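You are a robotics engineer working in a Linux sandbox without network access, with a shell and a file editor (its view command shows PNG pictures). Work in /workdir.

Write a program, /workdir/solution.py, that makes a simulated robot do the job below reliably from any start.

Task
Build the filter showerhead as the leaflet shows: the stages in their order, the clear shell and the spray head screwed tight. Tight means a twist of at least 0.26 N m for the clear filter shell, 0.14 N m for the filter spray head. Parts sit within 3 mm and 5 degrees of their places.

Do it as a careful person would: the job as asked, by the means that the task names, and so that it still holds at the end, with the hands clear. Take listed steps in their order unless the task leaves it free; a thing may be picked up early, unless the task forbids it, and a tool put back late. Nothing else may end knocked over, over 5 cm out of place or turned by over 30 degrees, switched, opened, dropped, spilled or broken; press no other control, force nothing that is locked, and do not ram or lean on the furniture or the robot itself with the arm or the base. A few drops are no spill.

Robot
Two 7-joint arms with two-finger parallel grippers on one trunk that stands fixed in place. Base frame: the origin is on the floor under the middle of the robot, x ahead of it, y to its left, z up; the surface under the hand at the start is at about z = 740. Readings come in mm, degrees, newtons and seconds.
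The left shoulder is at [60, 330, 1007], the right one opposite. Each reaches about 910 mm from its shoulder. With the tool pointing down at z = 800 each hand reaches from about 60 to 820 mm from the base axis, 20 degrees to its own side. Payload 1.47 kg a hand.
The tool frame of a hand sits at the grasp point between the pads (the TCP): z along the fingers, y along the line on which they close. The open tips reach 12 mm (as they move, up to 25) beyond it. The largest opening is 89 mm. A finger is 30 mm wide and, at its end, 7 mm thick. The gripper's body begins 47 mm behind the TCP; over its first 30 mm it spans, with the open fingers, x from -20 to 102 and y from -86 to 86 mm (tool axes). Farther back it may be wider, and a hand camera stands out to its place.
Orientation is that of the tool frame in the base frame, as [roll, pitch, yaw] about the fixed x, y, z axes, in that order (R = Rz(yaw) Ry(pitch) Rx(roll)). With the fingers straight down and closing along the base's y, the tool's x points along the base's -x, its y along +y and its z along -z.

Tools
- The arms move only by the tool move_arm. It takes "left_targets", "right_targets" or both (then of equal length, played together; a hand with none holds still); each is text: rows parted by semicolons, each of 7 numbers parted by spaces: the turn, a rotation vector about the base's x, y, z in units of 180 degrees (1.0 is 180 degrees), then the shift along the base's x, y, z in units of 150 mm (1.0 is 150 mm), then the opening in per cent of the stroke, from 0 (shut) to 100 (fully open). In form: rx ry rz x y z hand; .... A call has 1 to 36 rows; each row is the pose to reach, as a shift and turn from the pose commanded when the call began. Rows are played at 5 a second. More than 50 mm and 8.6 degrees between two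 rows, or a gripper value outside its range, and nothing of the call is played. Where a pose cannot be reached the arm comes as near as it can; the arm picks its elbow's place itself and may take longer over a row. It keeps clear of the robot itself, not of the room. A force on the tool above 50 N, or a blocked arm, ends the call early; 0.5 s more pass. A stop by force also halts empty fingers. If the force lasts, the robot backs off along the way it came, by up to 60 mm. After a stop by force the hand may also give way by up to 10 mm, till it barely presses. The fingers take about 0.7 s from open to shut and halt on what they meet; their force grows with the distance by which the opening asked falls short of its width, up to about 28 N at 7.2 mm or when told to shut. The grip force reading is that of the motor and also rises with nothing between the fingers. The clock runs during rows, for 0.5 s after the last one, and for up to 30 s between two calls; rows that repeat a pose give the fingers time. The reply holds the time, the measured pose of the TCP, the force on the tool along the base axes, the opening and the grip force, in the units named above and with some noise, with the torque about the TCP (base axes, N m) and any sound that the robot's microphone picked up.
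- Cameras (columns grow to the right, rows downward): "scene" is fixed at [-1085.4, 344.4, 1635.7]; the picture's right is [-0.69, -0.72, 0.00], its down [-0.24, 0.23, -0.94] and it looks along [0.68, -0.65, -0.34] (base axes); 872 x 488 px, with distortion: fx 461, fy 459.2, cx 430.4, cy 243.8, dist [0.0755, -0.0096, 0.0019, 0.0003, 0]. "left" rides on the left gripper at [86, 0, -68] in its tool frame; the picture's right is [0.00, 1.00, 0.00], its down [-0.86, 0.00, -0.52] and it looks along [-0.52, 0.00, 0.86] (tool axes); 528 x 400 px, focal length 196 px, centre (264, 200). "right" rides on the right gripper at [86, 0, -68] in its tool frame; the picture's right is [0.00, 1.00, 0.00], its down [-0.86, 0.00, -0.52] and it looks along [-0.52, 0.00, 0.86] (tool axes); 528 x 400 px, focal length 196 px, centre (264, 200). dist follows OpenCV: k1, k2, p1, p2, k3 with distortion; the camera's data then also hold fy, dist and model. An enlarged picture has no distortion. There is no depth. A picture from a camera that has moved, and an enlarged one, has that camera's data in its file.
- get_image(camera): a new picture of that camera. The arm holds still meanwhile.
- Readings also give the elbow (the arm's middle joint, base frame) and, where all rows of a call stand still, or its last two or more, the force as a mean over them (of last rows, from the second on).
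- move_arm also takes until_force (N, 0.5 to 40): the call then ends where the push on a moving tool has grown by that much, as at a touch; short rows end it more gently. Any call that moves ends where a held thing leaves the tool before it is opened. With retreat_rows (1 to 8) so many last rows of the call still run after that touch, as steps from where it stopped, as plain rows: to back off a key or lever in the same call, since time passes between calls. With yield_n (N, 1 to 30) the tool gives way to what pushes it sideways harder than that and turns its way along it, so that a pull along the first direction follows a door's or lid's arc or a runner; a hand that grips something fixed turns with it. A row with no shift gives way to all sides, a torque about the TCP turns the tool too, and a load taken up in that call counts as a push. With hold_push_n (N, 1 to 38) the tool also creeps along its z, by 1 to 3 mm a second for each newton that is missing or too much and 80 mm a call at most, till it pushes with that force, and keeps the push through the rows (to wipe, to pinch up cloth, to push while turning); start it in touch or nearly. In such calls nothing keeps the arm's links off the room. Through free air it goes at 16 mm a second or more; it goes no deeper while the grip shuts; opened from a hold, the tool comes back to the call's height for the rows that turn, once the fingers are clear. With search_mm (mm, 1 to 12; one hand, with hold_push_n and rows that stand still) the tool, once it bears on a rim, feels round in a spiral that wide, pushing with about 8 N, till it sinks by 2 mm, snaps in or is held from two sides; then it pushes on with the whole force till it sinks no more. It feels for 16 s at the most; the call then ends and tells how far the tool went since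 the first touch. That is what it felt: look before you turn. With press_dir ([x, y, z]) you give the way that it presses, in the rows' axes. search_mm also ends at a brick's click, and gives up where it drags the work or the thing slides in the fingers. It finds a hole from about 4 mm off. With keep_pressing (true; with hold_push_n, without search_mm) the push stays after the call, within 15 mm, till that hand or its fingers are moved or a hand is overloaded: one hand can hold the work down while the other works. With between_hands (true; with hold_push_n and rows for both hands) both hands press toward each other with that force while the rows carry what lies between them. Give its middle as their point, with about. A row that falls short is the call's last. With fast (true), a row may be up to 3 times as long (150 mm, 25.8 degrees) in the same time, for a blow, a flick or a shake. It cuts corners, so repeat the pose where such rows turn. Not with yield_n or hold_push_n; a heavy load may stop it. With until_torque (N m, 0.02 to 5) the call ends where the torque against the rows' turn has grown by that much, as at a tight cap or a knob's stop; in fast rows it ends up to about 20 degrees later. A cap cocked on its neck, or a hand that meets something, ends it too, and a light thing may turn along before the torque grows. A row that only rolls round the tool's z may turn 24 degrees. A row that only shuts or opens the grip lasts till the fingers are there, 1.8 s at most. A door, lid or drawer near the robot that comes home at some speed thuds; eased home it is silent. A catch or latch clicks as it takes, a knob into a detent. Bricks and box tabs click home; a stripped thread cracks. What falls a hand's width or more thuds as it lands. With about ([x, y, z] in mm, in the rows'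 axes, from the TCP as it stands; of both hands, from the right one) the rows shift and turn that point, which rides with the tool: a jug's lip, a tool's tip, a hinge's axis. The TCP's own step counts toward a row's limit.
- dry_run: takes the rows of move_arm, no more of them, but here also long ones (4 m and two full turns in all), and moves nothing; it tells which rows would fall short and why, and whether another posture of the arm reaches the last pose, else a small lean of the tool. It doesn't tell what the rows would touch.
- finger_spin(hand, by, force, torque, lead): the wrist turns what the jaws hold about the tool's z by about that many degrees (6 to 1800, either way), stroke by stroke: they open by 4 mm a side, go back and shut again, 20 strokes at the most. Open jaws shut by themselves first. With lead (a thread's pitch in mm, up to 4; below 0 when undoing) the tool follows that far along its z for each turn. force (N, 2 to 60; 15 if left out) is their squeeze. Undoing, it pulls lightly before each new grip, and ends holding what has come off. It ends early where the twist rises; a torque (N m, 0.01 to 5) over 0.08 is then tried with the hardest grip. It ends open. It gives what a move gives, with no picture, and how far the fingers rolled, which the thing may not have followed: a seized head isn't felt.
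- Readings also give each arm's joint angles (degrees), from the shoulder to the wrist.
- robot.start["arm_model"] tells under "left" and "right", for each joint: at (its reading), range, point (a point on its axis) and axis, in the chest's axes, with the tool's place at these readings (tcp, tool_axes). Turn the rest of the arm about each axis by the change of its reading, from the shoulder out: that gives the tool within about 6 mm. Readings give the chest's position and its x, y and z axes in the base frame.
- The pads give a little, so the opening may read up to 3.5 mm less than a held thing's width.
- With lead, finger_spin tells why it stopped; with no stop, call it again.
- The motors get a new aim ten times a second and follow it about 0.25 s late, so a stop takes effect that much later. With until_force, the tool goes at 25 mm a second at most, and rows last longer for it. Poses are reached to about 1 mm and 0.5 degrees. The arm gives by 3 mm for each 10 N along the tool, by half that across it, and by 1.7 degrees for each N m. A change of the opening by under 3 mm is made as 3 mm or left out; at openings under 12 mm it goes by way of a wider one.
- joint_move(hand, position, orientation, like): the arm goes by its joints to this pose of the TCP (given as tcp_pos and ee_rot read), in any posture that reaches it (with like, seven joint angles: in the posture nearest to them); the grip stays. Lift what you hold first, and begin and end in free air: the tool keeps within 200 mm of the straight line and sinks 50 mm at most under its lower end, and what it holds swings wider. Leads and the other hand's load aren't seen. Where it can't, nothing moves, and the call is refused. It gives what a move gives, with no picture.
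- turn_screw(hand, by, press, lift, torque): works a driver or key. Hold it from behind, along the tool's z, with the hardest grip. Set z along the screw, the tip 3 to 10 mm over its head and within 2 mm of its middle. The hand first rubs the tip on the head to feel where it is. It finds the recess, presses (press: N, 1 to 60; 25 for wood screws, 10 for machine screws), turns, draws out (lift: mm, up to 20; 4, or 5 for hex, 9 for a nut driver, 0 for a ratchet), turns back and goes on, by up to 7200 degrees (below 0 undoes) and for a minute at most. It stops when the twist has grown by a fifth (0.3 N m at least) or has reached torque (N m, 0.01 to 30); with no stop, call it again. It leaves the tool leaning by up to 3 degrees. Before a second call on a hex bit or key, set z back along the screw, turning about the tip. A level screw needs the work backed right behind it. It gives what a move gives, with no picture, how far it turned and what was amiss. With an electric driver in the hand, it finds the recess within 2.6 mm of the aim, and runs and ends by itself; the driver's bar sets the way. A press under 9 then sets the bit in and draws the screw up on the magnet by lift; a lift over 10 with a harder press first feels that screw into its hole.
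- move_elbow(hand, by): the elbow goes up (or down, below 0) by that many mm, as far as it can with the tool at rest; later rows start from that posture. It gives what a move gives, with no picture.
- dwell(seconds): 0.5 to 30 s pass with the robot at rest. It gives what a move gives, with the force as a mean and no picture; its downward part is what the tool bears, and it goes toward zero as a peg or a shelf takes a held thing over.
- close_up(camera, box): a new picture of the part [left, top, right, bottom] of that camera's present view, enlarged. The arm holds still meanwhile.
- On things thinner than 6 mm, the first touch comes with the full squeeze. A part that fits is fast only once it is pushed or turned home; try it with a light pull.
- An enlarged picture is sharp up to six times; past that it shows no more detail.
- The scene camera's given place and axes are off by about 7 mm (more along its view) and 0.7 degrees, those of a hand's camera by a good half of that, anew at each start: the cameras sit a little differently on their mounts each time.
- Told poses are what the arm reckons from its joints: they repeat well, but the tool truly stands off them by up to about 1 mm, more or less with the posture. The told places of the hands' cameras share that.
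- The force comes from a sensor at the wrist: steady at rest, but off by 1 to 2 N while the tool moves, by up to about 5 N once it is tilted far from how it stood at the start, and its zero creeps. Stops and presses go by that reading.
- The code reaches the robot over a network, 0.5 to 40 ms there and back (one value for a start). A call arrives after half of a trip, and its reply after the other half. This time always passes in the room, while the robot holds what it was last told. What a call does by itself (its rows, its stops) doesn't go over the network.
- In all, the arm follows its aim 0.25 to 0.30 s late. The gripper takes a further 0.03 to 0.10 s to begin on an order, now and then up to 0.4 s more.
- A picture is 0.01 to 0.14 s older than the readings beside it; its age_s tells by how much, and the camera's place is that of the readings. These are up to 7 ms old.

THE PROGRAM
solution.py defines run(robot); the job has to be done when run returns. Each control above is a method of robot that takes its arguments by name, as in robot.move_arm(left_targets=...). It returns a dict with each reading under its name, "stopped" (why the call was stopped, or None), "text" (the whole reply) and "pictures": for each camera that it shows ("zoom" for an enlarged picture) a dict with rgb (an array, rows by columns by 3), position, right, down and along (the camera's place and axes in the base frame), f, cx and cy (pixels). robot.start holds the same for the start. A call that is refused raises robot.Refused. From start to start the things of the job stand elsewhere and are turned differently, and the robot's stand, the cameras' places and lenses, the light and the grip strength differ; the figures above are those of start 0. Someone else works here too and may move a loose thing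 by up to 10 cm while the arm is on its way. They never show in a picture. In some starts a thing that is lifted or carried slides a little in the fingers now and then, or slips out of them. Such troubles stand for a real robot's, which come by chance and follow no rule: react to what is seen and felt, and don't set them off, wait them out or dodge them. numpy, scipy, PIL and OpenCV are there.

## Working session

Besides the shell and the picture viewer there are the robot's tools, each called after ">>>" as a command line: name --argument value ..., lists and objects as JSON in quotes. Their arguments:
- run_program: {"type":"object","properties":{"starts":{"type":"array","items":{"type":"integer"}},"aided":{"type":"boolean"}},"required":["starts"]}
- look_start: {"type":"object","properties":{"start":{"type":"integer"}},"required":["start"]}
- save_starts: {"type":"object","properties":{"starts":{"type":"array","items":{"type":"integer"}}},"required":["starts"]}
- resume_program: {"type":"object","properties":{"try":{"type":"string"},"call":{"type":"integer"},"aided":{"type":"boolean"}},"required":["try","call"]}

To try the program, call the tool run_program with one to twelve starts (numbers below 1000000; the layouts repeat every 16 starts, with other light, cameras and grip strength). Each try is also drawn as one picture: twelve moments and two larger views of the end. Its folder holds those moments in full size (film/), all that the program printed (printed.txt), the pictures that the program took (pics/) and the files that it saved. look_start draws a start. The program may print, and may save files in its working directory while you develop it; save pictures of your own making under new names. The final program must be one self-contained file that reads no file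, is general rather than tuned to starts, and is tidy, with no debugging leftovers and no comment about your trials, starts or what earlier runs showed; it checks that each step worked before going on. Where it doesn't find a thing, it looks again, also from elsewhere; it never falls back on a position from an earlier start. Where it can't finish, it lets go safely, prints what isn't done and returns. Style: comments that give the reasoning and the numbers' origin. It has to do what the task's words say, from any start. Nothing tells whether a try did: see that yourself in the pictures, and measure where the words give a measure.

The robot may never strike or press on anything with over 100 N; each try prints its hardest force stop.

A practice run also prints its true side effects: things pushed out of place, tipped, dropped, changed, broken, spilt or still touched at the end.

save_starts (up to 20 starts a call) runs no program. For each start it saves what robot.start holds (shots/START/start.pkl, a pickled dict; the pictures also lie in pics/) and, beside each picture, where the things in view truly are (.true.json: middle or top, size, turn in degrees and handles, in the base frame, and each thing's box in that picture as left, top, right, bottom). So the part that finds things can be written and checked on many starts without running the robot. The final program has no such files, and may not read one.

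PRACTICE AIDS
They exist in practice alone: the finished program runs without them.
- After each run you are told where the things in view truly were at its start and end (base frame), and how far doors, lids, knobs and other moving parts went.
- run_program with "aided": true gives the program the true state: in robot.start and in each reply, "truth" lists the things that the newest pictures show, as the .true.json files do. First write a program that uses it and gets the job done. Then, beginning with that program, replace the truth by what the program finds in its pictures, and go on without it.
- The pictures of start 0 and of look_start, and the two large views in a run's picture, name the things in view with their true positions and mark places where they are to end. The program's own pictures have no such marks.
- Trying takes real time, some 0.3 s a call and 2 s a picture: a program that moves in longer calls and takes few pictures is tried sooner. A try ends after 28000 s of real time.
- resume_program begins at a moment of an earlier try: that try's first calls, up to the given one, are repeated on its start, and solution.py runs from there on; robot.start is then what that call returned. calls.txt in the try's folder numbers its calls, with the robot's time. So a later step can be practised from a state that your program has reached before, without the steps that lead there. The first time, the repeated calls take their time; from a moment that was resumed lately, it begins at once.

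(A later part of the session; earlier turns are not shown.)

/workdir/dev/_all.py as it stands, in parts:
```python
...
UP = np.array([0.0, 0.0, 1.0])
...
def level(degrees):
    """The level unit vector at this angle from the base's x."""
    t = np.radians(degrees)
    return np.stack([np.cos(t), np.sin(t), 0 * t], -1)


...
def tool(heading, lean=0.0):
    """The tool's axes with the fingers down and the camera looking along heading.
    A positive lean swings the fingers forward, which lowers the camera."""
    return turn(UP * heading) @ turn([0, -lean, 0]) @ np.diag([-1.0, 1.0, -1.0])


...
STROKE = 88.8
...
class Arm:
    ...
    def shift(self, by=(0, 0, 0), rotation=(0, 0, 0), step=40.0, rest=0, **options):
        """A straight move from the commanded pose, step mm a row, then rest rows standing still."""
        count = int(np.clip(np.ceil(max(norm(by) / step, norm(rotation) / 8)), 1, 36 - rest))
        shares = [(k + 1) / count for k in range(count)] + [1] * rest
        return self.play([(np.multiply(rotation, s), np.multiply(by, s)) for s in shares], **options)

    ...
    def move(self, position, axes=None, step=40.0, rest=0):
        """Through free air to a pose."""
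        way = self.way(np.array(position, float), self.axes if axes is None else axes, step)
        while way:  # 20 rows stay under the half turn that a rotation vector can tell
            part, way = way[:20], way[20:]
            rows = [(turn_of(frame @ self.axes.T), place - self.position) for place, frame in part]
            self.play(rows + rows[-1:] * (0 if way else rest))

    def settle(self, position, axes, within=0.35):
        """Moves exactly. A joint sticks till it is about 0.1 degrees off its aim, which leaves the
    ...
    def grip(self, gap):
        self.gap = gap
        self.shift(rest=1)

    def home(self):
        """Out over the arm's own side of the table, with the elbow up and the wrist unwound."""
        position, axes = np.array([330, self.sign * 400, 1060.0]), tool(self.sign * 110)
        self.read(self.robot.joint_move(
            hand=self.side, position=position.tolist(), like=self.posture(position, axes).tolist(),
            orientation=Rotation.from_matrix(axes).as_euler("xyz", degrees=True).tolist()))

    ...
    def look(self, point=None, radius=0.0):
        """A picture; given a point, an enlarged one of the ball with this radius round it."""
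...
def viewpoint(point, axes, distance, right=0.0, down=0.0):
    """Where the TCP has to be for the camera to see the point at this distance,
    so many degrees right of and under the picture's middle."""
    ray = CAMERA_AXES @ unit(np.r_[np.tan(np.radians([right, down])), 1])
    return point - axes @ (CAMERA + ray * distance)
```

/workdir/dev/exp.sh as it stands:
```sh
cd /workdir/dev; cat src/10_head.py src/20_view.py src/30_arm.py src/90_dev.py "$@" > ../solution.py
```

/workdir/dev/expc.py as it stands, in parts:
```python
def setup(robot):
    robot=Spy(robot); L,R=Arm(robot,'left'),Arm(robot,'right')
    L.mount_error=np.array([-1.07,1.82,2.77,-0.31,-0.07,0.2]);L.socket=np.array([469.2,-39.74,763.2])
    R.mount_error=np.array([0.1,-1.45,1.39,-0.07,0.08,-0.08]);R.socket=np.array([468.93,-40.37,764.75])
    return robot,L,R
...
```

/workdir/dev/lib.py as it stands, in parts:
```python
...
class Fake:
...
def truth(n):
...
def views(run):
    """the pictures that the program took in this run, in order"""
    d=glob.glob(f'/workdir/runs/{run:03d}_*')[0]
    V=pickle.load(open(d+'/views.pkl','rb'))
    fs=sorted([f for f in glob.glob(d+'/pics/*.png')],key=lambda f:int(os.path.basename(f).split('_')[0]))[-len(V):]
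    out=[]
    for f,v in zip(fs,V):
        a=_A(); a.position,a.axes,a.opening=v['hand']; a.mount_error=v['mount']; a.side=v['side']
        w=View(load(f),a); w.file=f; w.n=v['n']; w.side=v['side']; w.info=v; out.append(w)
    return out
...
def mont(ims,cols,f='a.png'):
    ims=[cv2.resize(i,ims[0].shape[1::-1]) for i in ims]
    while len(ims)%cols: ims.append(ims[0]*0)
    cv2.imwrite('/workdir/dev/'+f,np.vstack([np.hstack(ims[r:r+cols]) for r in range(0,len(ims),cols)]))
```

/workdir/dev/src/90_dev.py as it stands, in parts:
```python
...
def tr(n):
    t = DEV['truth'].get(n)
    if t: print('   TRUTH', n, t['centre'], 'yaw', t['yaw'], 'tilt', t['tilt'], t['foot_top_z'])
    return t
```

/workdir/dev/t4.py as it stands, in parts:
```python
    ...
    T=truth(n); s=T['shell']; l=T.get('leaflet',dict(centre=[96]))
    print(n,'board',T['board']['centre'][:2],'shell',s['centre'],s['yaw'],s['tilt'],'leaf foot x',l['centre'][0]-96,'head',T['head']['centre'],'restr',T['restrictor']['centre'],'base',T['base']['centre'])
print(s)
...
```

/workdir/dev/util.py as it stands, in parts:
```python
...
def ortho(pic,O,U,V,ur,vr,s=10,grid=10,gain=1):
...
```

```bash
cd /workdir/dev; for f in exp8.py exp9.py exp10.py exp11.py exp12.py util.py mo.py t5.py; do echo "#### $f"; cat $f; done
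```

```text
#### exp8.py
def run(robot):
    robot,L,R=setup(robot); R.gap=STROKE; R.home(); a=L
    P=Pose([609.1,-76.8,778],[-.56,-.83,-.035]); hd=bearing(-P.axis)
    Rt=tool(hd,10); a.gap=80; a.move(P.at(60)+UP*200,Rt); a.move(P.at(60)+UP*80,Rt,rest=2); print(a.joints)
    P=fit(SHELL,[a.look(P.at(55),70)],P); print(P)
    a.settle(P.at(60)+UP*60,Rt,1); a.shift(-UP*58,step=10,until_force=6); a.grip(0); a.shift(UP*30,step=10); a.shift(UP*170,rest=2)
    held=Pose(Rt.T@(-P.axis*60-UP*2),Rt.T@P.axis)
    def inhand():
        Q=Pose(a.position+a.axes@held.foot,a.axes@held.axis); Q2=fit(SHELL,[a.look(Q.at(55),70)],Q); print('held',Q,'->',Q2,Q2.at(55.5)); tr('shell')
        return Pose((Q2.foot-a.position)@a.axes,Q2.axis@a.axes)
    held=inhand()
    B=Pose(a.socket-UP*16)
    Rt=tool(72,-80); Rt=swing(Rt@held.axis,UP)@Rt
    a.move(B.at(175)-Rt@held.foot,Rt); print(a.joints); a.move(B.at(135)-Rt@held.foot,Rt,rest=2); held=inhand(); print(a.joints)
    v=a.look(B.at(100),50); print(fit(SCREEN,[v],Pose(B.at(104))))
    R2=tool(-200,30); R.move(viewpoint(B.at(125),R2,280),R2,rest=2); R.look(B.at(125),80)
    Rt=swing(Rt@held.axis,UP)@Rt
    a.settle(B.at(113)-Rt@held.foot,Rt); tr('shell')
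    a.shift(-UP*78,step=5,until_force=6); tr('shell'); R.look(B.at(80),80); a.look(B.at(50),50); print(a.joints)
#### exp9.py
def run(robot):
    robot,L,R=setup(robot); R.shift(UP*40); R.home(); a=L
    P=Pose([586,222,748]); Rt=tool(40); a.gap=76
    a.move(P.at(220),Rt); a.move(P.at(125),Rt,rest=2); P=fit(HEAD,[a.look(P.at(45),45)],P,(3,3,1),1); print(P); tr('head')
    g=np.array([0,0,64.])
    a.settle(P.at(30)-Rt@g,Rt); a.shift(-UP*30,step=5,until_force=5); a.grip(0); a.shift(UP*190)
    Rt=tool(290); S=Pose(a.socket+UP*18)
    a.move(S.at(140)+level(290)*35-Rt@g,Rt,rest=2)
    Q=Pose(a.position+a.axes@g); Q2=fit(HEAD,[a.look(Q.at(55),40)],Q,(2,2,1),2); print(Q,Q2); tr('head')
    S2=fit(RESTRICTOR,[a.look(S.at(113),25)],Pose(S.at(104)),(1,1,1),1,keep=lambda p,v:p[:,2]>894); print(S,S2)
    g=(Q2.foot-a.position)@a.axes
    a.move(S2.at(30)-Rt@g,Rt); a.settle(S2.at(21)-Rt@g,Rt); a.shift(-UP*22,step=2,until_force=5); tr('head')
    R2=tool(-270,45); R.gap=STROKE; R.move(viewpoint(S.at(125),R2,240),R2,rest=2); R.look(S.at(135),50)
    for stroke in range(8):
        if stroke: a.settle(np.r_[S2.foot[:2],a.position[2]],Rt,0.6); a.grip(0)
        print(a.joints); t0=a.torque[2]
        for k in range(7):
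            s=a.play([(-UP*4*j,-UP*1.8*4*j/360) for j in range(1,11)],until_torque=0.08)
            if s or abs(a.force[2])>15: break
        else:
            a.grip(70); tr('head'); continue
        break
    tr('head'); R.look(S.at(135),50)
    for k in range(12):
        a.play([(-UP*1,-UP*0)]*3); print(a.winding(a.axes).round(1),DEV['truth']['head']['yaw'],DEV['truth']['shell']['yaw'],DEV['truth']['base']['yaw'])
        if a.torque[2]>0.24: break
#### exp10.py
def run(robot):
    robot,L,R=setup(robot); a=R if R.gap==0 else L
    globals()['trace']=lambda a:0
    T=DEV['truth']; R.look()
    for d,n in ((3,30),):
      for k in range(n):
        a.play([(-UP*d,-UP*0)]*3); print(a.winding(a.axes).round(1),T['head']['yaw'] if a is L else '',T['shell']['yaw'],T['base']['yaw'],T['board']['yaw'],'T',a.torque[2],'F',a.force[2],a.opening,a.reply.get('heard') or '')
#### exp11.py
def run(robot):
    robot,L,R=setup(robot); globals()['trace']=lambda a:print(DEV['n'],[l for l in a.reply['text'].split(chr(10)) if 'heard' in l]) if 'heard' in a.reply['text'] else 0
    R.home(); a=L; T=DEV['truth']
    P=Pose([609.1,-76.8,778],[-.56,-.83,-.035]); hd=bearing(-P.axis)
    Rt=tool(hd,10); a.gap=80; a.move(P.at(60)+UP*170,Rt); a.move(P.at(60)+UP*80,Rt,rest=2)
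    P=fit(SHELL,[a.look(P.at(55),70)],P); print(P)
    a.settle(P.at(60)+UP*60,Rt,1); a.shift(-UP*58,step=10,until_force=6); a.grip(0); a.shift(UP*30,step=10); a.shift(UP*150,rest=2)
    held=Pose(Rt.T@(-P.axis*60-UP*2),Rt.T@P.axis)
    def inhand():
        Q=Pose(a.position+a.axes@held.foot,a.axes@held.axis); Q2=fit(SHELL,[a.look(Q.at(55),70)],Q); print('held',Q,'->',Q2,Q2.at(55.5)); tr('shell')
        return Pose((Q2.foot-a.position)@a.axes,Q2.axis@a.axes)
    B=Pose(a.socket-UP*16)
    Rt=tool(72,-80); Rt=swing(Rt@held.axis,UP)@Rt
    a.move(B.at(175)-Rt@held.foot,Rt); a.move(B.at(135)-Rt@held.foot,Rt,rest=2); held=inhand()
    Rt=swing(Rt@held.axis,UP)@Rt
    a.settle(B.at(60)-Rt@held.foot,Rt); a.shift(-UP*25,step=5,until_force=6); tr('shell')
    L.grip(80); L.shift(level(72)*60); L.shift(UP*150); tr('shell'); L.home()
    a=R; B=Pose(a.socket-UP*16); P=Pose(B.at(43)); a.gap=70; tot=0
    for stroke in range(6):
        Rt=tool(-10); 
        if stroke==0:
            a.move(P.at(170),Rt,rest=2); print(fit(SHELL,[a.look(P.at(70),60)],P)); a.settle(P.at(140),Rt); a.shift(-UP*60,step=10,until_force=6)
        else: a.settle(np.r_[B.foot[:2],a.position[2]],Rt,0.6)
        a.grip(0)
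        for k in range(2):
            s=a.play([(-UP*4*j,-UP*3*4*j/360) for j in range(1,33)],until_torque=0.12)
            if s or abs(a.force[2])>15: break
        tot+=a.winding(a.axes)-10; print(tot,a.force,a.torque); tr('shell')
        if s: break
        a.grip(70)
    for k in range(24):
        a.play([(-UP*1,-UP*0)]*3); print(a.winding(a.axes).round(1),T['shell']['yaw'],T['base']['yaw'],'T',a.torque[2],'F',a.force[2],a.opening,a.reply.get('heard') or '')
    tr('shell')
#### exp12.py
def run(robot):
    robot,L,R=setup(robot); globals()['trace']=lambda a:0; T=DEV['truth']
    R.home(); L.grip(80); L.shift(level(72)*60); L.shift(UP*150); tr('shell'); L.home()
    a=R; B=Pose(a.socket-UP*16); P=Pose(B.at(43)); a.gap=70; tot=0
    for stroke in range(6):
        Rt=tool(-10); 
        if stroke==0:
            a.move(P.at(170),Rt,rest=2); print(fit(SHELL,[a.look(P.at(70),60)],P)); a.settle(P.at(140),Rt); a.shift(-UP*60,step=10,until_force=6)
        else: a.settle(np.r_[B.foot[:2],a.position[2]],Rt,0.6)
        a.grip(0)
        if stroke==4: break
        for k in range(2):
            s=a.play([(-UP*4*j,-UP*3*4*j/360) for j in range(1,33)],until_torque=0.12)
            if s or abs(a.force[2])>15: break
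        tot+=a.winding(a.axes)-10; print(tot,a.force,a.torque); tr('shell')
        if s: break
        a.grip(70)
    print('call',DEV['n'])
    for k in range(36):
        a.play([(-UP*2,-UP*2/120)]*3); print(a.winding(a.axes).round(1),T['shell']['yaw'],T['base']['yaw'],T['seal']['yaw'],T['shell']['centre'][2],'T',a.torque[2],'F',a.force[2],a.opening,a.reply.get('heard') or '')
    tr('shell');tr('seal')
#### util.py
import json,cv2,numpy as np
def load(f):
    if f.endswith('.png'): f=f[:-4]
    p={k:(np.array(v) if isinstance(v,list) else v) for k,v in json.load(open(f+'.json')).items()}
    p['rgb']=cv2.imread(f+'.png')[:,:,::-1].copy(); return p
def proj(pic,P):
    d=np.asarray(P,float)-pic['position']; z=d@pic['along']
    return np.stack([pic['cx']+pic['f']*(d@pic['right'])/z,pic['cy']+pic['f']*(d@pic['down'])/z],-1)
def ortho(pic,O,U,V,ur,vr,s=10,grid=10,gain=1):
    u=np.arange(ur[0],ur[1],1/s);v=np.arange(vr[1],vr[0],-1/s)
    P=np.array(O,float)+u[None,:,None]*np.array(U,float)+v[:,None,None]*np.array(V,float)
    q=(proj(pic,P)-0.5).astype(np.float32)
    im=cv2.remap(pic['rgb'][:,:,::-1],q[...,0],q[...,1],cv2.INTER_CUBIC)
    im=np.clip(im*float(gain),0,255).astype(np.uint8)
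    o=im.copy()
    for a in range(int(np.ceil(ur[0]/grid))*grid,int(ur[1])+1,grid):
        x=int(round((a-ur[0])*s));cv2.line(o,(x,0),(x,im.shape[0]),(0,255,0),1);cv2.putText(im,str(a),(x+2,12),0,.4,(0,0,255),1);cv2.putText(o,str(a),(x+2,12),0,.4,(0,0,255),1)
    for a in range(int(np.ceil(vr[0]/grid))*grid,int(vr[1])+1,grid):
        y=int(round((vr[1]-a)*s));cv2.line(o,(0,y),(im.shape[1],y),(0,255,0),1);cv2.putText(im,str(a),(0,y-2),0,.4,(0,0,255),1);cv2.putText(o,str(a),(0,y-2),0,.4,(0,0,255),1)
    return cv2.addWeighted(im,.7,o,.3,0)
#### mo.py
import sys,cv2,numpy as np,glob,os
# mo.py out cols [rot] files...
out=sys.argv[1];cols=int(sys.argv[2]);fs=sys.argv[3:]
rot=False;sc=1
while fs[0] in('rot',) or fs[0].startswith('x'):
    if fs[0]=='rot': rot=True
    else: sc=float(fs[0][1:])
    fs=fs[1:]
ims=[]
for f in fs:
    im=cv2.imread(f)
    if rot: im=im[::-1,::-1].copy()
    if ims: im=cv2.resize(im,ims[0].shape[1::-1],interpolation=cv2.INTER_AREA if sc<1 else cv2.INTER_CUBIC)
    else: im=cv2.resize(im,None,fx=sc,fy=sc,interpolation=cv2.INTER_AREA if sc<1 else cv2.INTER_CUBIC)
    lab=os.path.basename(f)[:-4]
    if len({os.path.dirname(g) for g in fs})>1: lab=f.split('/')[1]+' '+lab
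    cv2.putText(im,lab,(3,14),0,0.45,(0,255,0),1); ims.append(im)
while len(ims)%cols: ims.append(ims[0]*0)
cv2.imwrite(out,np.vstack([np.hstack(ims[r:r+cols]) for r in range(0,len(ims),cols)]))
#### t5.py
from lib import *
V=views(20)[:4]
C=np.array([578,-123,776.])
poses=[Pose(C-(ax:=unit(level(y)-UP*.035))*55.5,ax) for y in range(0,360,4)]
P=search(SHELL,V[0],poses,grid(level(0),level(90),6,2),1.5); print(P)
for v in V: print(fit(SHELL,[v],fit(SHELL,[v],P)))
P=fit(SHELL,V,fit(SHELL,V,P));print(P,P.at(55.5))
mont([draw(v,[(SHELL,P)],1.8) for v in V],2)
```

View /workdir/start0/pics/000_left.png

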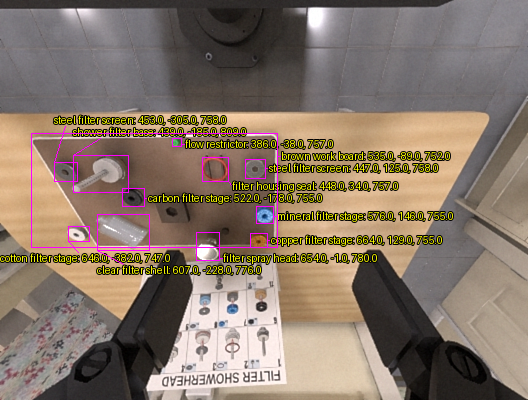

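View /workdir/start0/pics/000_scene.png

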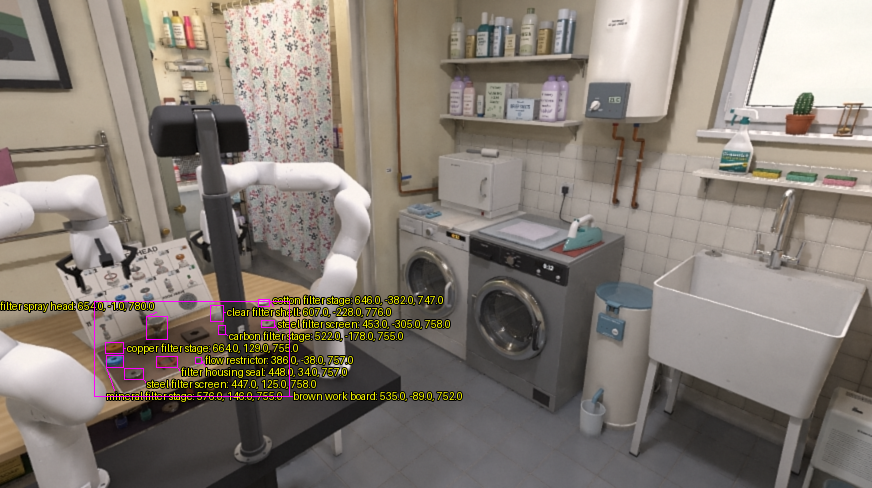

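```bash
cd /workdir/dev; cat > t6.py <<'E'
from lib import *
ims=[]
for n in range(16):
    T=truth(n); B=np.array(T['board']['centre'])
    print(n,'board',B[:2],round(T['board']['yaw']+90,1),' '.join(f"{k[:4]}({t['centre'][0]-B[0]:.0f},{t['centre'][1]-B[1]:.0f}{',t%.0f'%t['tilt'] if t['tilt']>1 and k!='shell' else ''})" for k,t in T.items() if k in ('base','cotton','copper','carbon','mineral','shell','restrictor','head','leaflet')))
    s=Fake(n).start
    im=ortho(s['pictures']['right' if B[1]<0 else 'left'],[B[0],B[1],748],[0,-1,0],[1,0,0],(-400,400),(-220,380),0.62,10000)
    cv2.putText(im,str(n),(3,30),0,.7,(0,255,255),2); ims.append(im)
mont(ims,4)
print(T.keys()); print(T['leaflet']);print(T['base']);print(T['shell'])
E
python3 t6.py
```

```text
0 board [535. -89.] 1.0 base(-96,-96) cott(111,-293) copp(129,218) carb(-13,-89) mine(41,235) rest(-149,51) shel(72,-139) head(119,88)
1 board [444.  10.] 0.0 base(-154,-71) cott(86,-264) copp(116,13) carb(-10,-87) mine(-29,292) rest(-146,-7) shel(79,-107) head(74,157) leaf(310,-3)
2 board [ 525. -145.] -2.0 base(-45,-1) cott(149,-267,t19) copp(80,168) carb(13,-95) mine(-11,297) rest(-49,-69) shel(123,-146) head(114,-58)
3 board [489.  14.] 0.0 base(-125,-86) cott(134,-278,t15) copp(144,-54) carb(2,-81) mine(27,89) rest(-152,25) shel(135,-144) head(167,282)
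4 board [585. -64.] 1.0 base(-139,25) cott(110,-320) copp(143,60) carb(-57,13) mine(-14,132) rest(-154,-137) shel(69,-136) head(87,-20)
5 board [444. -90.] 0.0 base(-121,-47) cott(-6,-306) copp(85,289) carb(-18,-80) mine(-14,245) rest(-67,62) shel(110,-77) head(85,198) leaf(288,-6)
6 board [444. -40.] 0.0 base(-104,46) cott(134,-159) copp(63,307) carb(-58,-94) mine(33,198) rest(-6,-97) shel(122,-74) head(142,262) leaf(305,30)
7 board [544. -40.] 0.0 base(-134,-59) cott(40,-174) copp(100,183) carb(-168,19,t16) mine(21,153) rest(-168,-229) shel(123,-21) head(58,326)
8 board [394. -40.] 0.0 base(25,0) cott(-85,-297) copp(142,330) carb(-4,-158) mine(18,292) rest(-30,4) shel(111,-10) head(92,96) leaf(325,-55)
9 board [526.  53.] 2.0 base(-134,-19) cott(7,-241) copp(178,291) carb(-47,-72) mine(28,300) rest(-45,-121) shel(120,-49) head(128,122)
10 board [494.  60.] 0.0 base(11,-103) cott(-9,-273,t16) copp(130,206) carb(-121,-139) mine(5,274,t16) rest(-98,-83) shel(133,-16) head(148,302)
11 board [444. -40.] 0.0 base(-150,-44) cott(68,-174) copp(58,324) carb(-157,115) mine(31,144) rest(-119,16) shel(102,16) head(129,105) leaf(307,48)
12 board [585. -68.] 0.0 base(-94,-12) cott(62,-319) copp(93,186) carb(-149,-161) mine(-5,115) rest(-3,-94) shel(81,-47) head(120,54)
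13 board [394.  60.] 0.0 base(-89,17) cott(114,-237) copp(132,250) carb(-163,-54,t21) mine(-5,230) rest(-167,-146) shel(54,-103) head(71,93) leaf(288,-62)
14 board [491. -41.] 1.0 base(-35,-23) cott(-2,-235) copp(95,274,t18) carb(-150,-193) mine(2,135) rest(-116,-7) shel(122,-106) head(124,54) leaf(321,-66)
15 board [394.  10.] 0.0 base(-82,5) cott(-55,-297) copp(91,297) carb(39,-135) mine(-2,293) shel(102,32) head(88,181) leaf(301,3) rest(-138,-264)
dict_keys(['base', 'seal', 'cotton', 'copper', 'carbon', 'mineral', 'shell', 'head', 'board', 'leaflet', 'restrictor', 'screen0', 'screen1'])
{'name': 'shower filter leaflet', 'centre': [695.0, 13.0, 873.0], 'size': [420.0, 193.0, 265.0], 'yaw': -84.0, 'tilt': 0, 'foot_top_z': [740.0, 1005.0], 'box': [172, 176, 381, 332]}
{'name': 'shower filter base', 'centre': [312.0, 15.0, 809.0], 'size': [58.0, 58.0, 122.0], 'yaw': 27.0, 'tilt': 0, 'foot_top_z': [748.0, 870.0], 'box': [258, 8, 294, 56]}
{'name': 'clear filter shell', 'centre': [496.0, 42.0, 776.0], 'size': [59.0, 59.0, 111.0], 'yaw': 146.0, 'tilt': 92, 'foot_top_z': [745.0, 807.0], 'box': [261, 120, 308, 176]}
```

View /workdir/dev/a.png

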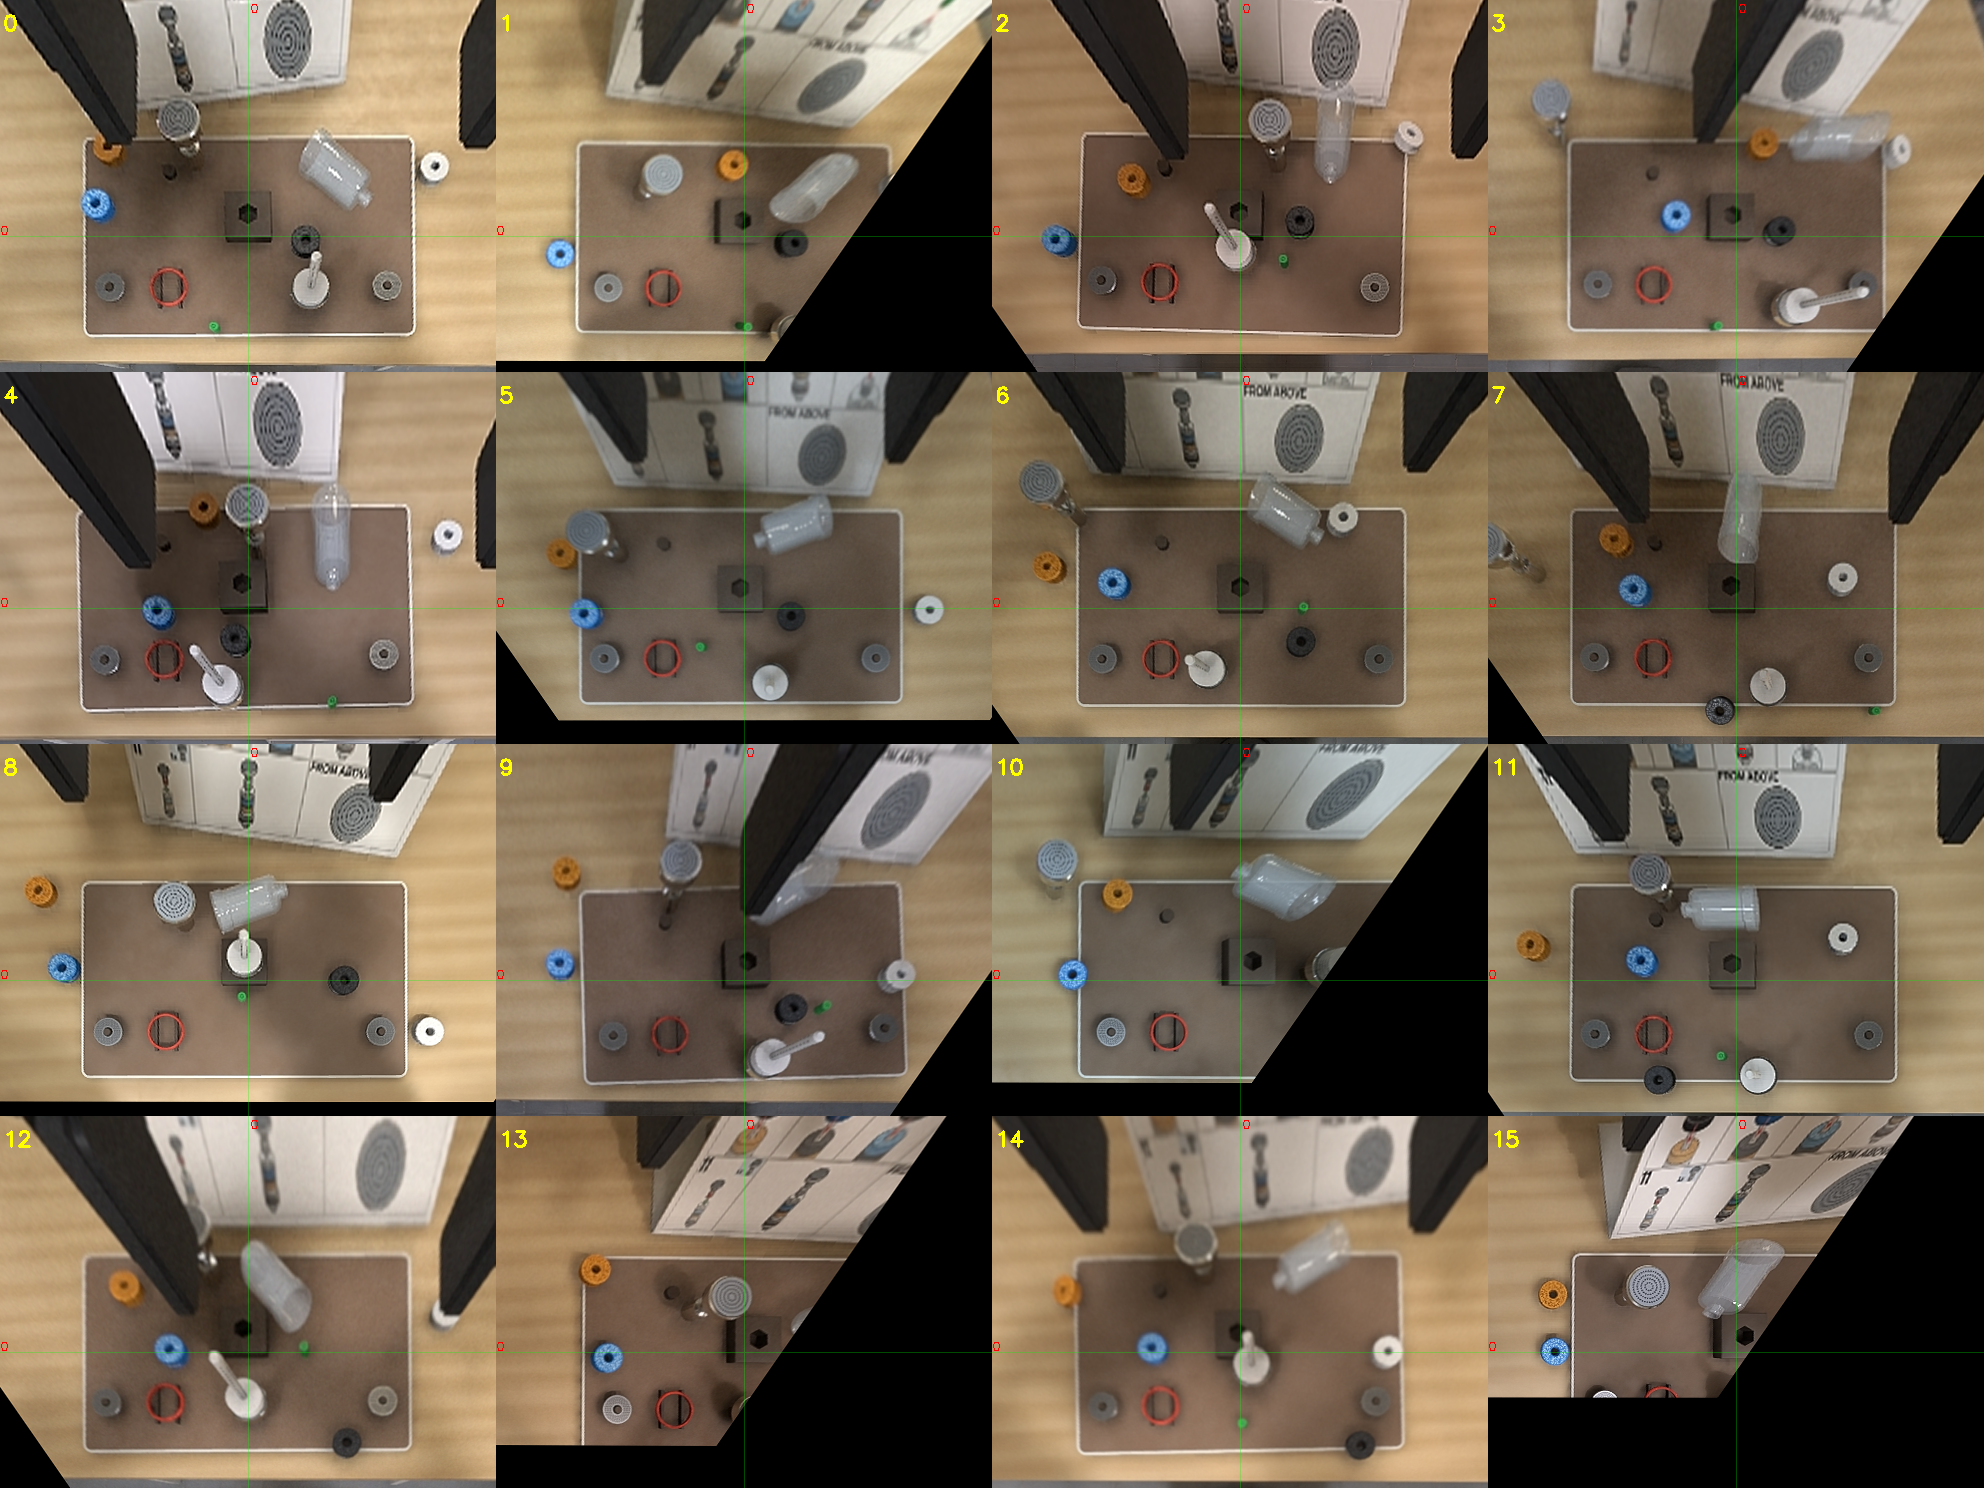

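```bash
cd /workdir; ls runs; for r in 030 031 032; do echo "## $r"; cut -c1-170 runs/${r}_*/printed.txt | head -70; tail -2 runs/${r}_*/calls.txt | cut -c1-200; done; cd dev; python3 -c "
from lib import *
print(truth(8)['base'])"
```

```text
002_start1
003_start1
004_start1
005_start1
007_start1
007_start6
008_start6
009_start6
010_start6
011_start6
012_start6
013_start6
014_start6
015_start6
016_start6
017_start6
018_start6
019_start6
020_start6
021_start6
022_start6
023_start6
024_start6
025_start6
026_start6
027_start6
028_start6
029_start6
030_start6
031_start6
032_start6
## 030
  #1 __init__<setup l t105.9 p[ 329.9  399.8 1059.7] h110 F[-0.1  0.   0.3] T[-0.02 -0.01  0.01] op88.8 g0.0
  #1 __init__<setup r t105.9 p[468.  -40.4 922.3] h99 F[0.2 0.2 0. ] T[-0.04  0.02  0.01] op40.0 g0.1
[609.98 -75.81 777.04] axis [-0.56 -0.83 -0.03] fit 0.87
held [469.37 -39.99 881.57] axis [0.01 0.   1.  ] fit 0.00 -> [469.45 -40.14 881.96] axis [0.01 0.   1.  ] fit 0.81 [469.79 -40.04 937.46]
   TRUTH shell [470.0, -40.0, 938.0] yaw 41.0 tilt 0 [882.0, 994.0]
   TRUTH shell [469.0, -40.0, 846.0] yaw 41.0 tilt 0 [791.0, 902.0]
   TRUTH shell [469.0, -40.0, 846.0] yaw 41.0 tilt 0 [791.0, 902.0]
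[468.93 -40.32 792.  ] axis [-0.  0.  1.] fit 0.88
255.60000000000002 [-1.1  1.8  0. ] [0.12 0.04 0.06]
   TRUTH shell [469.0, -41.0, 844.0] yaw 146.0 tilt 0 [789.0, 900.0]
511.5006981331186 [ 0.  -0.5  0.5] [ 0.05 -0.02  0.02]
   TRUTH shell [469.0, -40.0, 842.0] yaw -110.0 tilt 0 [787.0, 898.0]
767.2006981331186 [-1.3  0.7  3.2] [0.07 0.05 0.06]
   TRUTH shell [469.0, -41.0, 840.0] yaw -6.0 tilt 0 [784.0, 896.0]
1023.1006981331186 [0.6 2.5 2.5] [ 0.07 -0.06  0.06]
   TRUTH shell [469.0, -40.0, 838.0] yaw 98.0 tilt 0 [782.0, 894.0]
1061.3006981331187 [-0.1 -0.4  0.7] [-0.02 -0.03  0.01]
   TRUTH shell [469.0, -40.0, 838.0] yaw 60.0 tilt 0 [782.0, 893.0]
49.2 59.0 -92.0 T 0.03 F 0.4 54.0 
50.2 58.0 -93.0 T 0.03 F 0.5 54.0 
50.9 58.0 -93.0 T 0.19 F 0.4 54.0 
51.9 56.0 -93.0 T 0.2 F 0.7 54.0 
53.0 55.0 -93.0 T 0.22 F 0.6 54.0 
54.0 54.0 -93.0 T 0.22 F 0.5 54.0 
54.8 54.0 -93.0 T 0.25 F 0.7 54.0 
55.7 53.0 -93.0 T 0.25 F 0.7 54.0 
56.7 52.0 -93.0 T 0.27 F 0.5 54.0 
57.8 51.0 -93.0 T 0.26 F 0.5 54.0 
58.8 50.0 -93.0 T 0.3 F 0.5 54.0 
59.9 49.0 -93.0 T 0.29 F 0.4 54.0 
60.8 48.0 -93.0 T 0.32 F 0.7 54.0 
61.8 47.0 -93.0 T 0.33 F 0.7 54.5 
62.7 46.0 -93.0 T 0.35 F 0.3 54.5 
63.7 45.0 -93.0 T 0.35 F 0.8 54.5 
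64.6 44.0 -93.0 T 0.39 F 0.5 54.5 
65.5 43.0 -93.0 T 0.36 F 0.4 54.5 
66.7 42.0 -93.0 T 0.37 F 0.9 54.5 
67.6 41.0 -93.0 T 0.38 F 1.1 54.5 
68.5 40.0 -93.0 T 0.38 F 0.5 54.5 
69.4 39.0 -93.0 T 0.38 F 0.3 54.5 
70.4 38.0 -93.0 T 0.63 F 0.6 54.5 
71.3 38.0 -93.0 T 0.64 F 0.7 54.5 
   TRUTH shell [469.0, -40.0, 837.0] yaw 38.0 tilt 0 [782.0, 893.0]
150 292.1 s move_arm
151 293.3 s move_arm
## 031
  #1 __init__<setup l t395.6 p[469.8 -38.7 850.9] h72 F[-2.2  2.1 -0.1] T[0.02 0.19 0.1 ] op53.6 g27.8
  #1 __init__<setup r t395.6 p[592.5 -91.3 993.3] h198 F[ 0.1 -0.3  0.5] T[ 0.03 -0.04  0.01] op88.8 g0.0
   TRUTH shell [470.0, -40.0, 846.0] yaw 41.0 tilt 0 [791.0, 902.0]
[469.69 -40.7  791.68] axis [-0.  0.  1.] fit 0.87
255.90000000000003 [-0.3 -0.3  0.6] [ 0.02 -0.03  0.06]
   TRUTH shell [469.0, -40.0, 844.0] yaw 145.0 tilt 0 [789.0, 900.0]
512.0 [-0.1  0.3  1.1] [-0.04 -0.06  0.04]
   TRUTH shell [469.0, -40.0, 842.0] yaw -111.0 tilt 0 [787.0, 898.0]
768.000349067091 [-0.2  0.   0.7] [ 0.01 -0.03  0.04]
   TRUTH shell [469.0, -40.0, 840.0] yaw -7.0 tilt 0 [785.0, 896.0]
1024.0013962641103 [-0.1  0.5  0.6] [0.   0.03 0.07]
   TRUTH shell [469.0, -41.0, 838.0] yaw 97.0 tilt 0 [782.0, 894.0]
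call 42
12.0 96.0 -93.0 -92.0 838.0 T 0.05 F 0.6 54.0 
14.0 94.0 -93.0 -92.0 838.0 T 0.05 F 0.8 54.0 
16.1 91.0 -93.0 -92.0 838.0 T 0.06 F 0.9 54.0 
17.9 90.0 -93.0 -92.0 838.0 T 0.06 F 0.9 54.0 
20.0 88.0 -93.0 -92.0 838.0 T 0.06 F 0.5 54.0 
22.1 85.0 -93.0 -92.0 838.0 T 0.07 F 0.7 54.0 
24.0 84.0 -93.0 -92.0 838.0 T 0.06 F 0.9 54.0 
25.9 82.0 -93.0 -92.0 838.0 T 0.06 F 1.0 54.0 
27.7 80.0 -93.0 -92.0 838.0 T 0.07 F 1.0 54.0 
29.9 78.0 -93.0 -92.0 838.0 T 0.06 F 0.5 54.0 
32.0 76.0 -93.0 -92.0 838.0 T 0.06 F 0.7 54.0 
34.0 74.0 -93.0 -92.0 838.0 T 0.06 F 1.1 54.0 
36.0 72.0 -93.0 -92.0 838.0 T 0.06 F 0.5 54.0 
38.1 69.0 -93.0 -92.0 838.0 T 0.06 F 0.7 54.0 
39.9 68.0 -93.0 -92.0 838.0 T 0.06 F 0.8 54.0 
42.0 66.0 -93.0 -92.0 838.0 T 0.06 F 0.5 54.0 
44.1 63.0 -93.0 -92.0 838.0 T 0.05 F 0.5 54.0 
45.9 62.0 -93.0 -92.0 838.0 T 0.07 F 0.5 54.0 
48.0 60.0 -93.0 -92.0 838.0 T 0.07 F 0.7 54.0 
50.0 58.0 -93.0 -92.0 838.0 T 0.07 F 0.7 54.0 
52.1 55.0 -93.0 -92.0 838.0 T 0.05 F 0.8 54.0 
54.2 53.0 -93.0 -92.0 838.0 T 0.06 F 1.1 54.0 
56.0 52.0 -93.0 -92.0 838.0 T 0.07 F 0.7 54.0 
58.1 49.0 -93.0 -92.0 838.0 T 0.05 F 0.7 54.0 
60.0 48.0 -93.0 -92.0 838.0 T 0.06 F 1.4 54.0 
62.0 46.0 -93.0 -92.0 838.0 T 0.05 F 1.1 54.0 
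64.1 43.0 -93.0 -92.0 838.0 T 0.05 F 0.9 54.0 
65.9 42.0 -93.0 -92.0 838.0 T 0.06 F 0.9 54.0 
68.0 40.0 -93.0 -93.0 837.0 T 0.06 F 1.1 54.0 
70.0 37.0 -93.0 -93.0 837.0 T 0.11 F 0.7 54.0 
71.8 36.0 -93.0 -93.0 837.0 T 0.18 F 0.7 54.0 
73.3 34.0 -93.0 -93.0 837.0 T 0.33 F 0.8 54.0 
74.9 33.0 -94.0 -93.0 837.0 T 0.55 F 0.7 54.0 
76.9 32.0 -94.0 -94.0 837.0 T 0.67 F 0.8 54.0 
79.1 32.0 -94.0 -94.0 837.0 T 0.56 F 1.1 54.5 
81.1 32.0 -94.0 -94.0 837.0 T 0.55 F 0.7 54.5 
   TRUTH shell [469.0, -40.0, 837.0] yaw 32.0 tilt 0 [782.0, 893.0]
   TRUTH seal [470.0, -40.0, 780.0] yaw -94.0 tilt 0 [778.0, 782.0]
371 570.2 s move_arm
372 571.3 s move_arm
## 032
  #1 __init__<setup l t185.2 p[467.8 -39.3 922.8] h180 F[-0.1 -0.3  0. ] T[ 0.03 -0.01  0.05] op52.0 g0.0
  #1 __init__<setup r t185.2 p[ 331.  -399.6 1059.8] h110 F[ 0.  -0.7  0.5] T[ 0.1  -0.01  0.01] op40.0 g0.1
[609.67 -75.9  777.53] axis [-0.56 -0.83 -0.03] fit 0.83
held [469.66 -39.51 881.56] axis [ 0. -0.  1.] fit 0.00 -> [469.79 -40.58 881.61] axis [-0. -0.  1.] fit 0.79 [469.76 -40.7  937.11]
   TRUTH shell [470.0, -40.0, 937.0] yaw 41.0 tilt 0 [882.0, 993.0]
   TRUTH shell [469.0, -40.0, 846.0] yaw 41.0 tilt 0 [791.0, 902.0]
   TRUTH shell [469.0, -40.0, 846.0] yaw 41.0 tilt 0 [791.0, 902.0]
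[469.26 -40.13 791.99] axis [-0.  0.  1.] fit 0.85
256.1998254669862 [-0.2 -0.4  0.4] [ 0.1  -0.06  0.05]
   TRUTH shell [469.0, -40.0, 844.0] yaw 145.0 tilt 0 [789.0, 900.0]
512.0998254669862 [-0.2 -0.5  0.6] [ 0.08 -0.04  0.03]
   TRUTH shell [469.0, -40.0, 842.0] yaw -111.0 tilt 0 [787.0, 898.0]
768.1998254669862 [0.1 0.  0.4] [0.   0.   0.05]
   TRUTH shell [469.0, -40.0, 840.0] yaw -7.0 tilt 0 [785.0, 896.0]
1023.8012217502364 [-1.4 -0.9  0.9] [0.   0.02 0.05]
   TRUTH shell [469.0, -40.0, 838.0] yaw 97.0 tilt 0 [782.0, 893.0]
1085.3012217502364 [0.  0.  1.3] [ 0.01 -0.02  0.  ]
   TRUTH shell [469.0, -40.0, 837.0] yaw 36.0 tilt 0 [782.0, 893.0]
72.1 35.0 -92.0 T 0.04 F 0.8 54.0 
73.1 34.0 -93.0 T 0.05 F 0.5 54.0 
73.4 34.0 -93.0 T 0.4 F 0.6 54.0 
74.3 33.0 -94.0 T 0.59 F 0.3 54.0 
75.2 33.0 -94.0 T 0.64 F 0.5 54.0 
76.2 33.0 -94.0 T 0.64 F 0.6 54.0 
77.2 33.0 -94.0 T 0.6 F 0.5 54.5 
78.2 33.0 -94.0 T 0.6 F 0.8 54.5 
79.3 32.0 -94.0 T 0.55 F 1.1 54.5 
80.4 32.0 -94.0 T 0.54 F 0.6 54.5 
81.3 32.0 -94.0 T 0.52 F 0.4 54.5 
82.5 32.0 -94.0 T 0.5 F 0.6 54.5 
83.4 32.0 -94.0 T 0.48 F 0.7 54.5 
84.7 32.0 -93.0 T 0.41 F 0.7 54.0 
85.5 32.0 -93.0 T 0.43 F 0.6 54.0 
86.8 32.0 -93.0 T 0.34 F 0.7 54.0 
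87.8 32.0 -93.0 T 0.32 F 0.6 54.0 
88.8 32.0 -93.0 T 0.3 F 1.0 53.6 
89.9 32.0 -93.0 T 0.29 F 0.3 53.6 
90.7 32.0 -93.0 T 0.45 F 0.3 53.6 
91.3 32.0 -94.0 T 0.5 F 0.2 53.2 
92.4 32.0 -94.0 T 0.61 F 0.6 53.2 
93.2 32.0 -94.0 T 0.69 F 0.5 53.6 
94.0 32.0 -94.0 T 0.75 F 0.7 53.6 
   TRUTH shell [469.0, -40.0, 837.0] yaw 32.0 tilt 0 [782.0, 893.0]
208 372.0 s move_arm
209 373.2 s move_arm
{'name': 'shower filter base', 'centre': [419.0, -40.0, 809.0], 'size': [58.0, 58.0, 122.0], 'yaw': -90.0, 'tilt': 0, 'foot_top_z': [748.0, 870.0], 'box': [251, 135, 280, 172]}
```

```bash
cd /workdir/dev; cat > exp13.py <<'E'
def run(robot):
    robot,L,R=setup(robot)
    R.grip(75); R.shift(UP*120); R.home()
    S=L.socket+UP*18
    L.gap=STROKE
    for hd in (270,):
        R2=tool(hd,35); p=viewpoint(S+level(hd+180)*29,R2,150,0,0); L.move(p+UP*100,R2); L.settle(p,R2); L.look(S+level(hd+180)*29,10); L.look(S+UP*105,10);L.look(S+UP*40,70)
    tr('shell');tr('seal');tr('base')
E
bash exp.sh expc.py exp13.py; head -3 ../runs/030_start6/calls.txt; ls ../runs/030_start6
```

```text
1 2.6 s joint_move
2 4.7 s joint_move
3 7.8 s move_arm
calls.txt
film
film.png
pics
printed.txt
solution.py
views.pkl
```

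>>> resume_program --try "030_start6" --call 151 --aided true

```text
start 6: the program ran to its end; ended at 309 s after 12 calls; force stops 0; side effects: none; picture: runs/033_start6/film.png
truly, at the start (base frame, mm): shower filter base middle [340.0, 6.0, 809.0], turned -81.0 degrees; filter housing seal middle [359.0, 84.0, 757.0], turned -90.0 degrees; steel filter screen middle [359.0, 175.0, 758.0], turned -90.0 degrees; cotton filter stage middle [578.0, -199.0, 755.0], turned -50.0 degrees; copper filter stage middle [507.0, 267.0, 747.0], turned 11.0 degrees; carbon filter stage middle [386.0, -134.0, 755.0], turned 153.0 degrees; mineral filter stage middle [477.0, 158.0, 755.0], turned 78.0 degrees; steel filter screen middle [359.0, -255.0, 758.0], turned -90.0 degrees; flow restrictor middle [438.0, -137.0, 757.0], turned -26.0 degrees; clear filter shell middle [566.0, -114.0, 776.0], turned -123.0 degrees; filter spray head middle [586.0, 222.0, 780.0], turned -98.0 degrees; brown work board middle [444.0, -40.0, 752.0], turned -90.0 degrees; shower filter leaflet middle [749.0, -10.0, 873.0], turned -93.0 degrees
truly, at the end (base frame, mm): shower filter base middle [469.0, -40.0, 809.0], turned -93.0 degrees; filter housing seal middle [359.0, 84.0, 757.0], turned -90.0 degrees; cotton filter stage middle [578.0, -199.0, 755.0], turned -50.0 degrees; copper filter stage middle [507.0, 267.0, 747.0], turned 11.0 degrees; carbon filter stage middle [386.0, -134.0, 755.0], turned 153.0 degrees; steel filter screen middle [359.0, -255.0, 758.0], turned -90.0 degrees; flow restrictor middle [438.0, -137.0, 757.0], turned -26.0 degrees; clear filter shell middle [469.0, -40.0, 837.0], turned 38.0 degrees; brown work board middle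 [444.0, -40.0, 752.0], turned -90.0 degrees; shower filter leaflet middle [749.0, -10.0, 873.0], turned -93.0 degrees; purple work board middle [524.0, -50.0, 536.0], turned -90.0 degrees
  #1 __init__<setup l t294.3 p[ 330.3  400.  1060.1] h110 F[-0.2 -0.2  0.2] T[ 0.03 -0.02  0.  ] op80.4 g0.0
  #1 __init__<setup r t294.3 p[468.8 -39.8 861.5] h71 F[0.1 0.5 0.6] T[0.06 0.03 0.63] op54.5 g28.3
  #2 shift<grip r t295.4 p[468.8 -39.8 861.5] h72 F[-0.2 -0.4  0.7] T[ 0.07 -0.06  0.02] op75.6 g0.0
  #3 shift r t296.6 p[469.  -40.5 981.2] h72 F[-0.3 -0.3  0.1] T[ 0.03 -0.06  0.02] op75.6 g0.2
  #4 home r t298.2 p[ 329.5 -400.3 1060.1] h110 F[-0.1 -0.3  0.7] T[ 0.05 -0.03  0.02] op75.6 g0.1
  #5 move l t302.8 p[440.5  93.6 961.1] h238 F[-0.4  0.4  0.3] T[-0.06 -0.06  0.05] op88.4 g0.2
  #6 move l t304.4 p[469.   17.9 936.7] h270 F[ 0.   0.7 -0.6] T[-0.15  0.01  0.  ] op88.4 g0.1
  #7 move<settle l t306.1 p[468.4  16.5 836.6] h270 F[-0.3  0.4  0. ] T[-0.06 -0.04  0.02] op88.4 g0.0
  #8 settle l t307.5 p[468.2  16.8 837.5] h270 F[-0.3  0.3 -0.3] T[-0.09 -0.04  0.03] op88.4 g0.0
  #9 settle l t308.9 p[468.9  16.9 836.8] h270 F[-0.3  0.2 -0.1] T[-0.05 -0.04  0.03] op88.4 g0.0
   TRUTH shell [469.0, -40.0, 837.0] yaw 38.0 tilt 0 [782.0, 893.0]
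   TRUTH seal [359.0, 84.0, 757.0] yaw -90.0 tilt 0 [755.0, 759.0]
   TRUTH base [469.0, -40.0, 809.0] yaw -93.0 tilt 0 [748.0, 870.0]
```

>>> resume_program --try "032_start6" --call 209 --aided true

```text
start 6: the program ran to its end; ended at 391 s after 12 calls; force stops 0; side effects: none; picture: runs/034_start6/film.png
truly, at the start (base frame, mm): shower filter base middle [340.0, 6.0, 809.0], turned -81.0 degrees; filter housing seal middle [359.0, 84.0, 757.0], turned -90.0 degrees; steel filter screen middle [359.0, 175.0, 758.0], turned -90.0 degrees; cotton filter stage middle [578.0, -199.0, 755.0], turned -50.0 degrees; copper filter stage middle [507.0, 267.0, 747.0], turned 11.0 degrees; carbon filter stage middle [386.0, -134.0, 755.0], turned 153.0 degrees; mineral filter stage middle [477.0, 158.0, 755.0], turned 78.0 degrees; steel filter screen middle [359.0, -255.0, 758.0], turned -90.0 degrees; flow restrictor middle [438.0, -137.0, 757.0], turned -26.0 degrees; clear filter shell middle [566.0, -114.0, 776.0], turned -123.0 degrees; filter spray head middle [586.0, 222.0, 780.0], turned -98.0 degrees; brown work board middle [444.0, -40.0, 752.0], turned -90.0 degrees; shower filter leaflet middle [749.0, -10.0, 873.0], turned -93.0 degrees
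truly, at the end (base frame, mm): shower filter base middle [469.0, -40.0, 809.0], turned -93.0 degrees; filter housing seal middle [470.0, -40.0, 780.0], turned -94.0 degrees; steel filter screen middle [359.0, 175.0, 758.0], turned -90.0 degrees; cotton filter stage middle [578.0, -199.0, 755.0], turned -50.0 degrees; copper filter stage middle [507.0, 267.0, 747.0], turned 11.0 degrees; carbon filter stage middle [386.0, -134.0, 755.0], turned 153.0 degrees; mineral filter stage middle [477.0, 158.0, 755.0], turned 78.0 degrees; steel filter screen middle [359.0, -255.0, 758.0], turned -90.0 degrees; flow restrictor middle [438.0, -137.0, 757.0], turned -26.0 degrees; clear filter shell middle [469.0, -40.0, 837.0], turned 32.0 degrees; filter spray head middle [586.0, 222.0, 780.0], turned -98.0 degrees; brown work board middle [444.0, -40.0, 752.0], turned -90.0 degrees; shower filter leaflet middle [749.0, -10.0, 873.0], turned -93.0 degrees; purple work board middle [524.0, -50.0, 536.0], turned -90.0 degrees
  #1 __init__<setup l t375.9 p[ 330.2  399.8 1060.1] h110 F[-0.5 -0.4  0.3] T[ 0.06 -0.07  0.01] op80.4 g0.0
  #1 __init__<setup r t375.9 p[468.8 -39.5 864. ] h95 F[ 0.5 -0.1  0.3] T[0.07 0.03 0.74] op53.6 g27.2
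  #2 shift<grip r t377.1 p[469.1 -39.9 864. ] h96 F[ 0.2 -0.4  0.3] T[0.06 0.01 0.02] op74.8 g0.0
  #3 shift r t378.2 p[468.4 -40.2 983.5] h96 F[0.1 0.2 0.4] T[-0.03  0.    0.03] op74.8 g0.2
  #4 home r t380.0 p[ 329.9 -400.3 1060.5] h110 F[ 0.  -0.2  0.5] T[0.03 0.   0.02] op74.8 g0.1
  #5 move l t384.6 p[440.8  93.8 961.1] h238 F[-0.3  0.2  0.3] T[-0.04 -0.05  0.02] op88.4 g0.2
  #6 move l t386.1 p[468.7  17.4 937. ] h270 F[-0.2  0.2  0.1] T[-0.04 -0.04  0.03] op88.4 g0.0
  #7 move<settle l t388.1 p[468.3  16.7 836.4] h270 F[-0.6  0.   0. ] T[-0.02 -0.09  0.05] op88.4 g0.1
  #8 settle l t389.5 p[468.3  16.8 836.6] h270 F[-0.3  0.2  0. ] T[-0.05 -0.05  0.02] op88.4 g0.0
  #9 settle l t390.8 p[468.5  16.9 836.8] h270 F[-0.4  0.   0. ] T[-0.04 -0.04  0.04] op88.4 g0.0
   TRUTH shell [469.0, -40.0, 837.0] yaw 32.0 tilt 0 [782.0, 893.0]
   TRUTH seal [470.0, -40.0, 780.0] yaw -94.0 tilt 0 [778.0, 782.0]
   TRUTH base [469.0, -40.0, 809.0] yaw -93.0 tilt 0 [748.0, 870.0]
```

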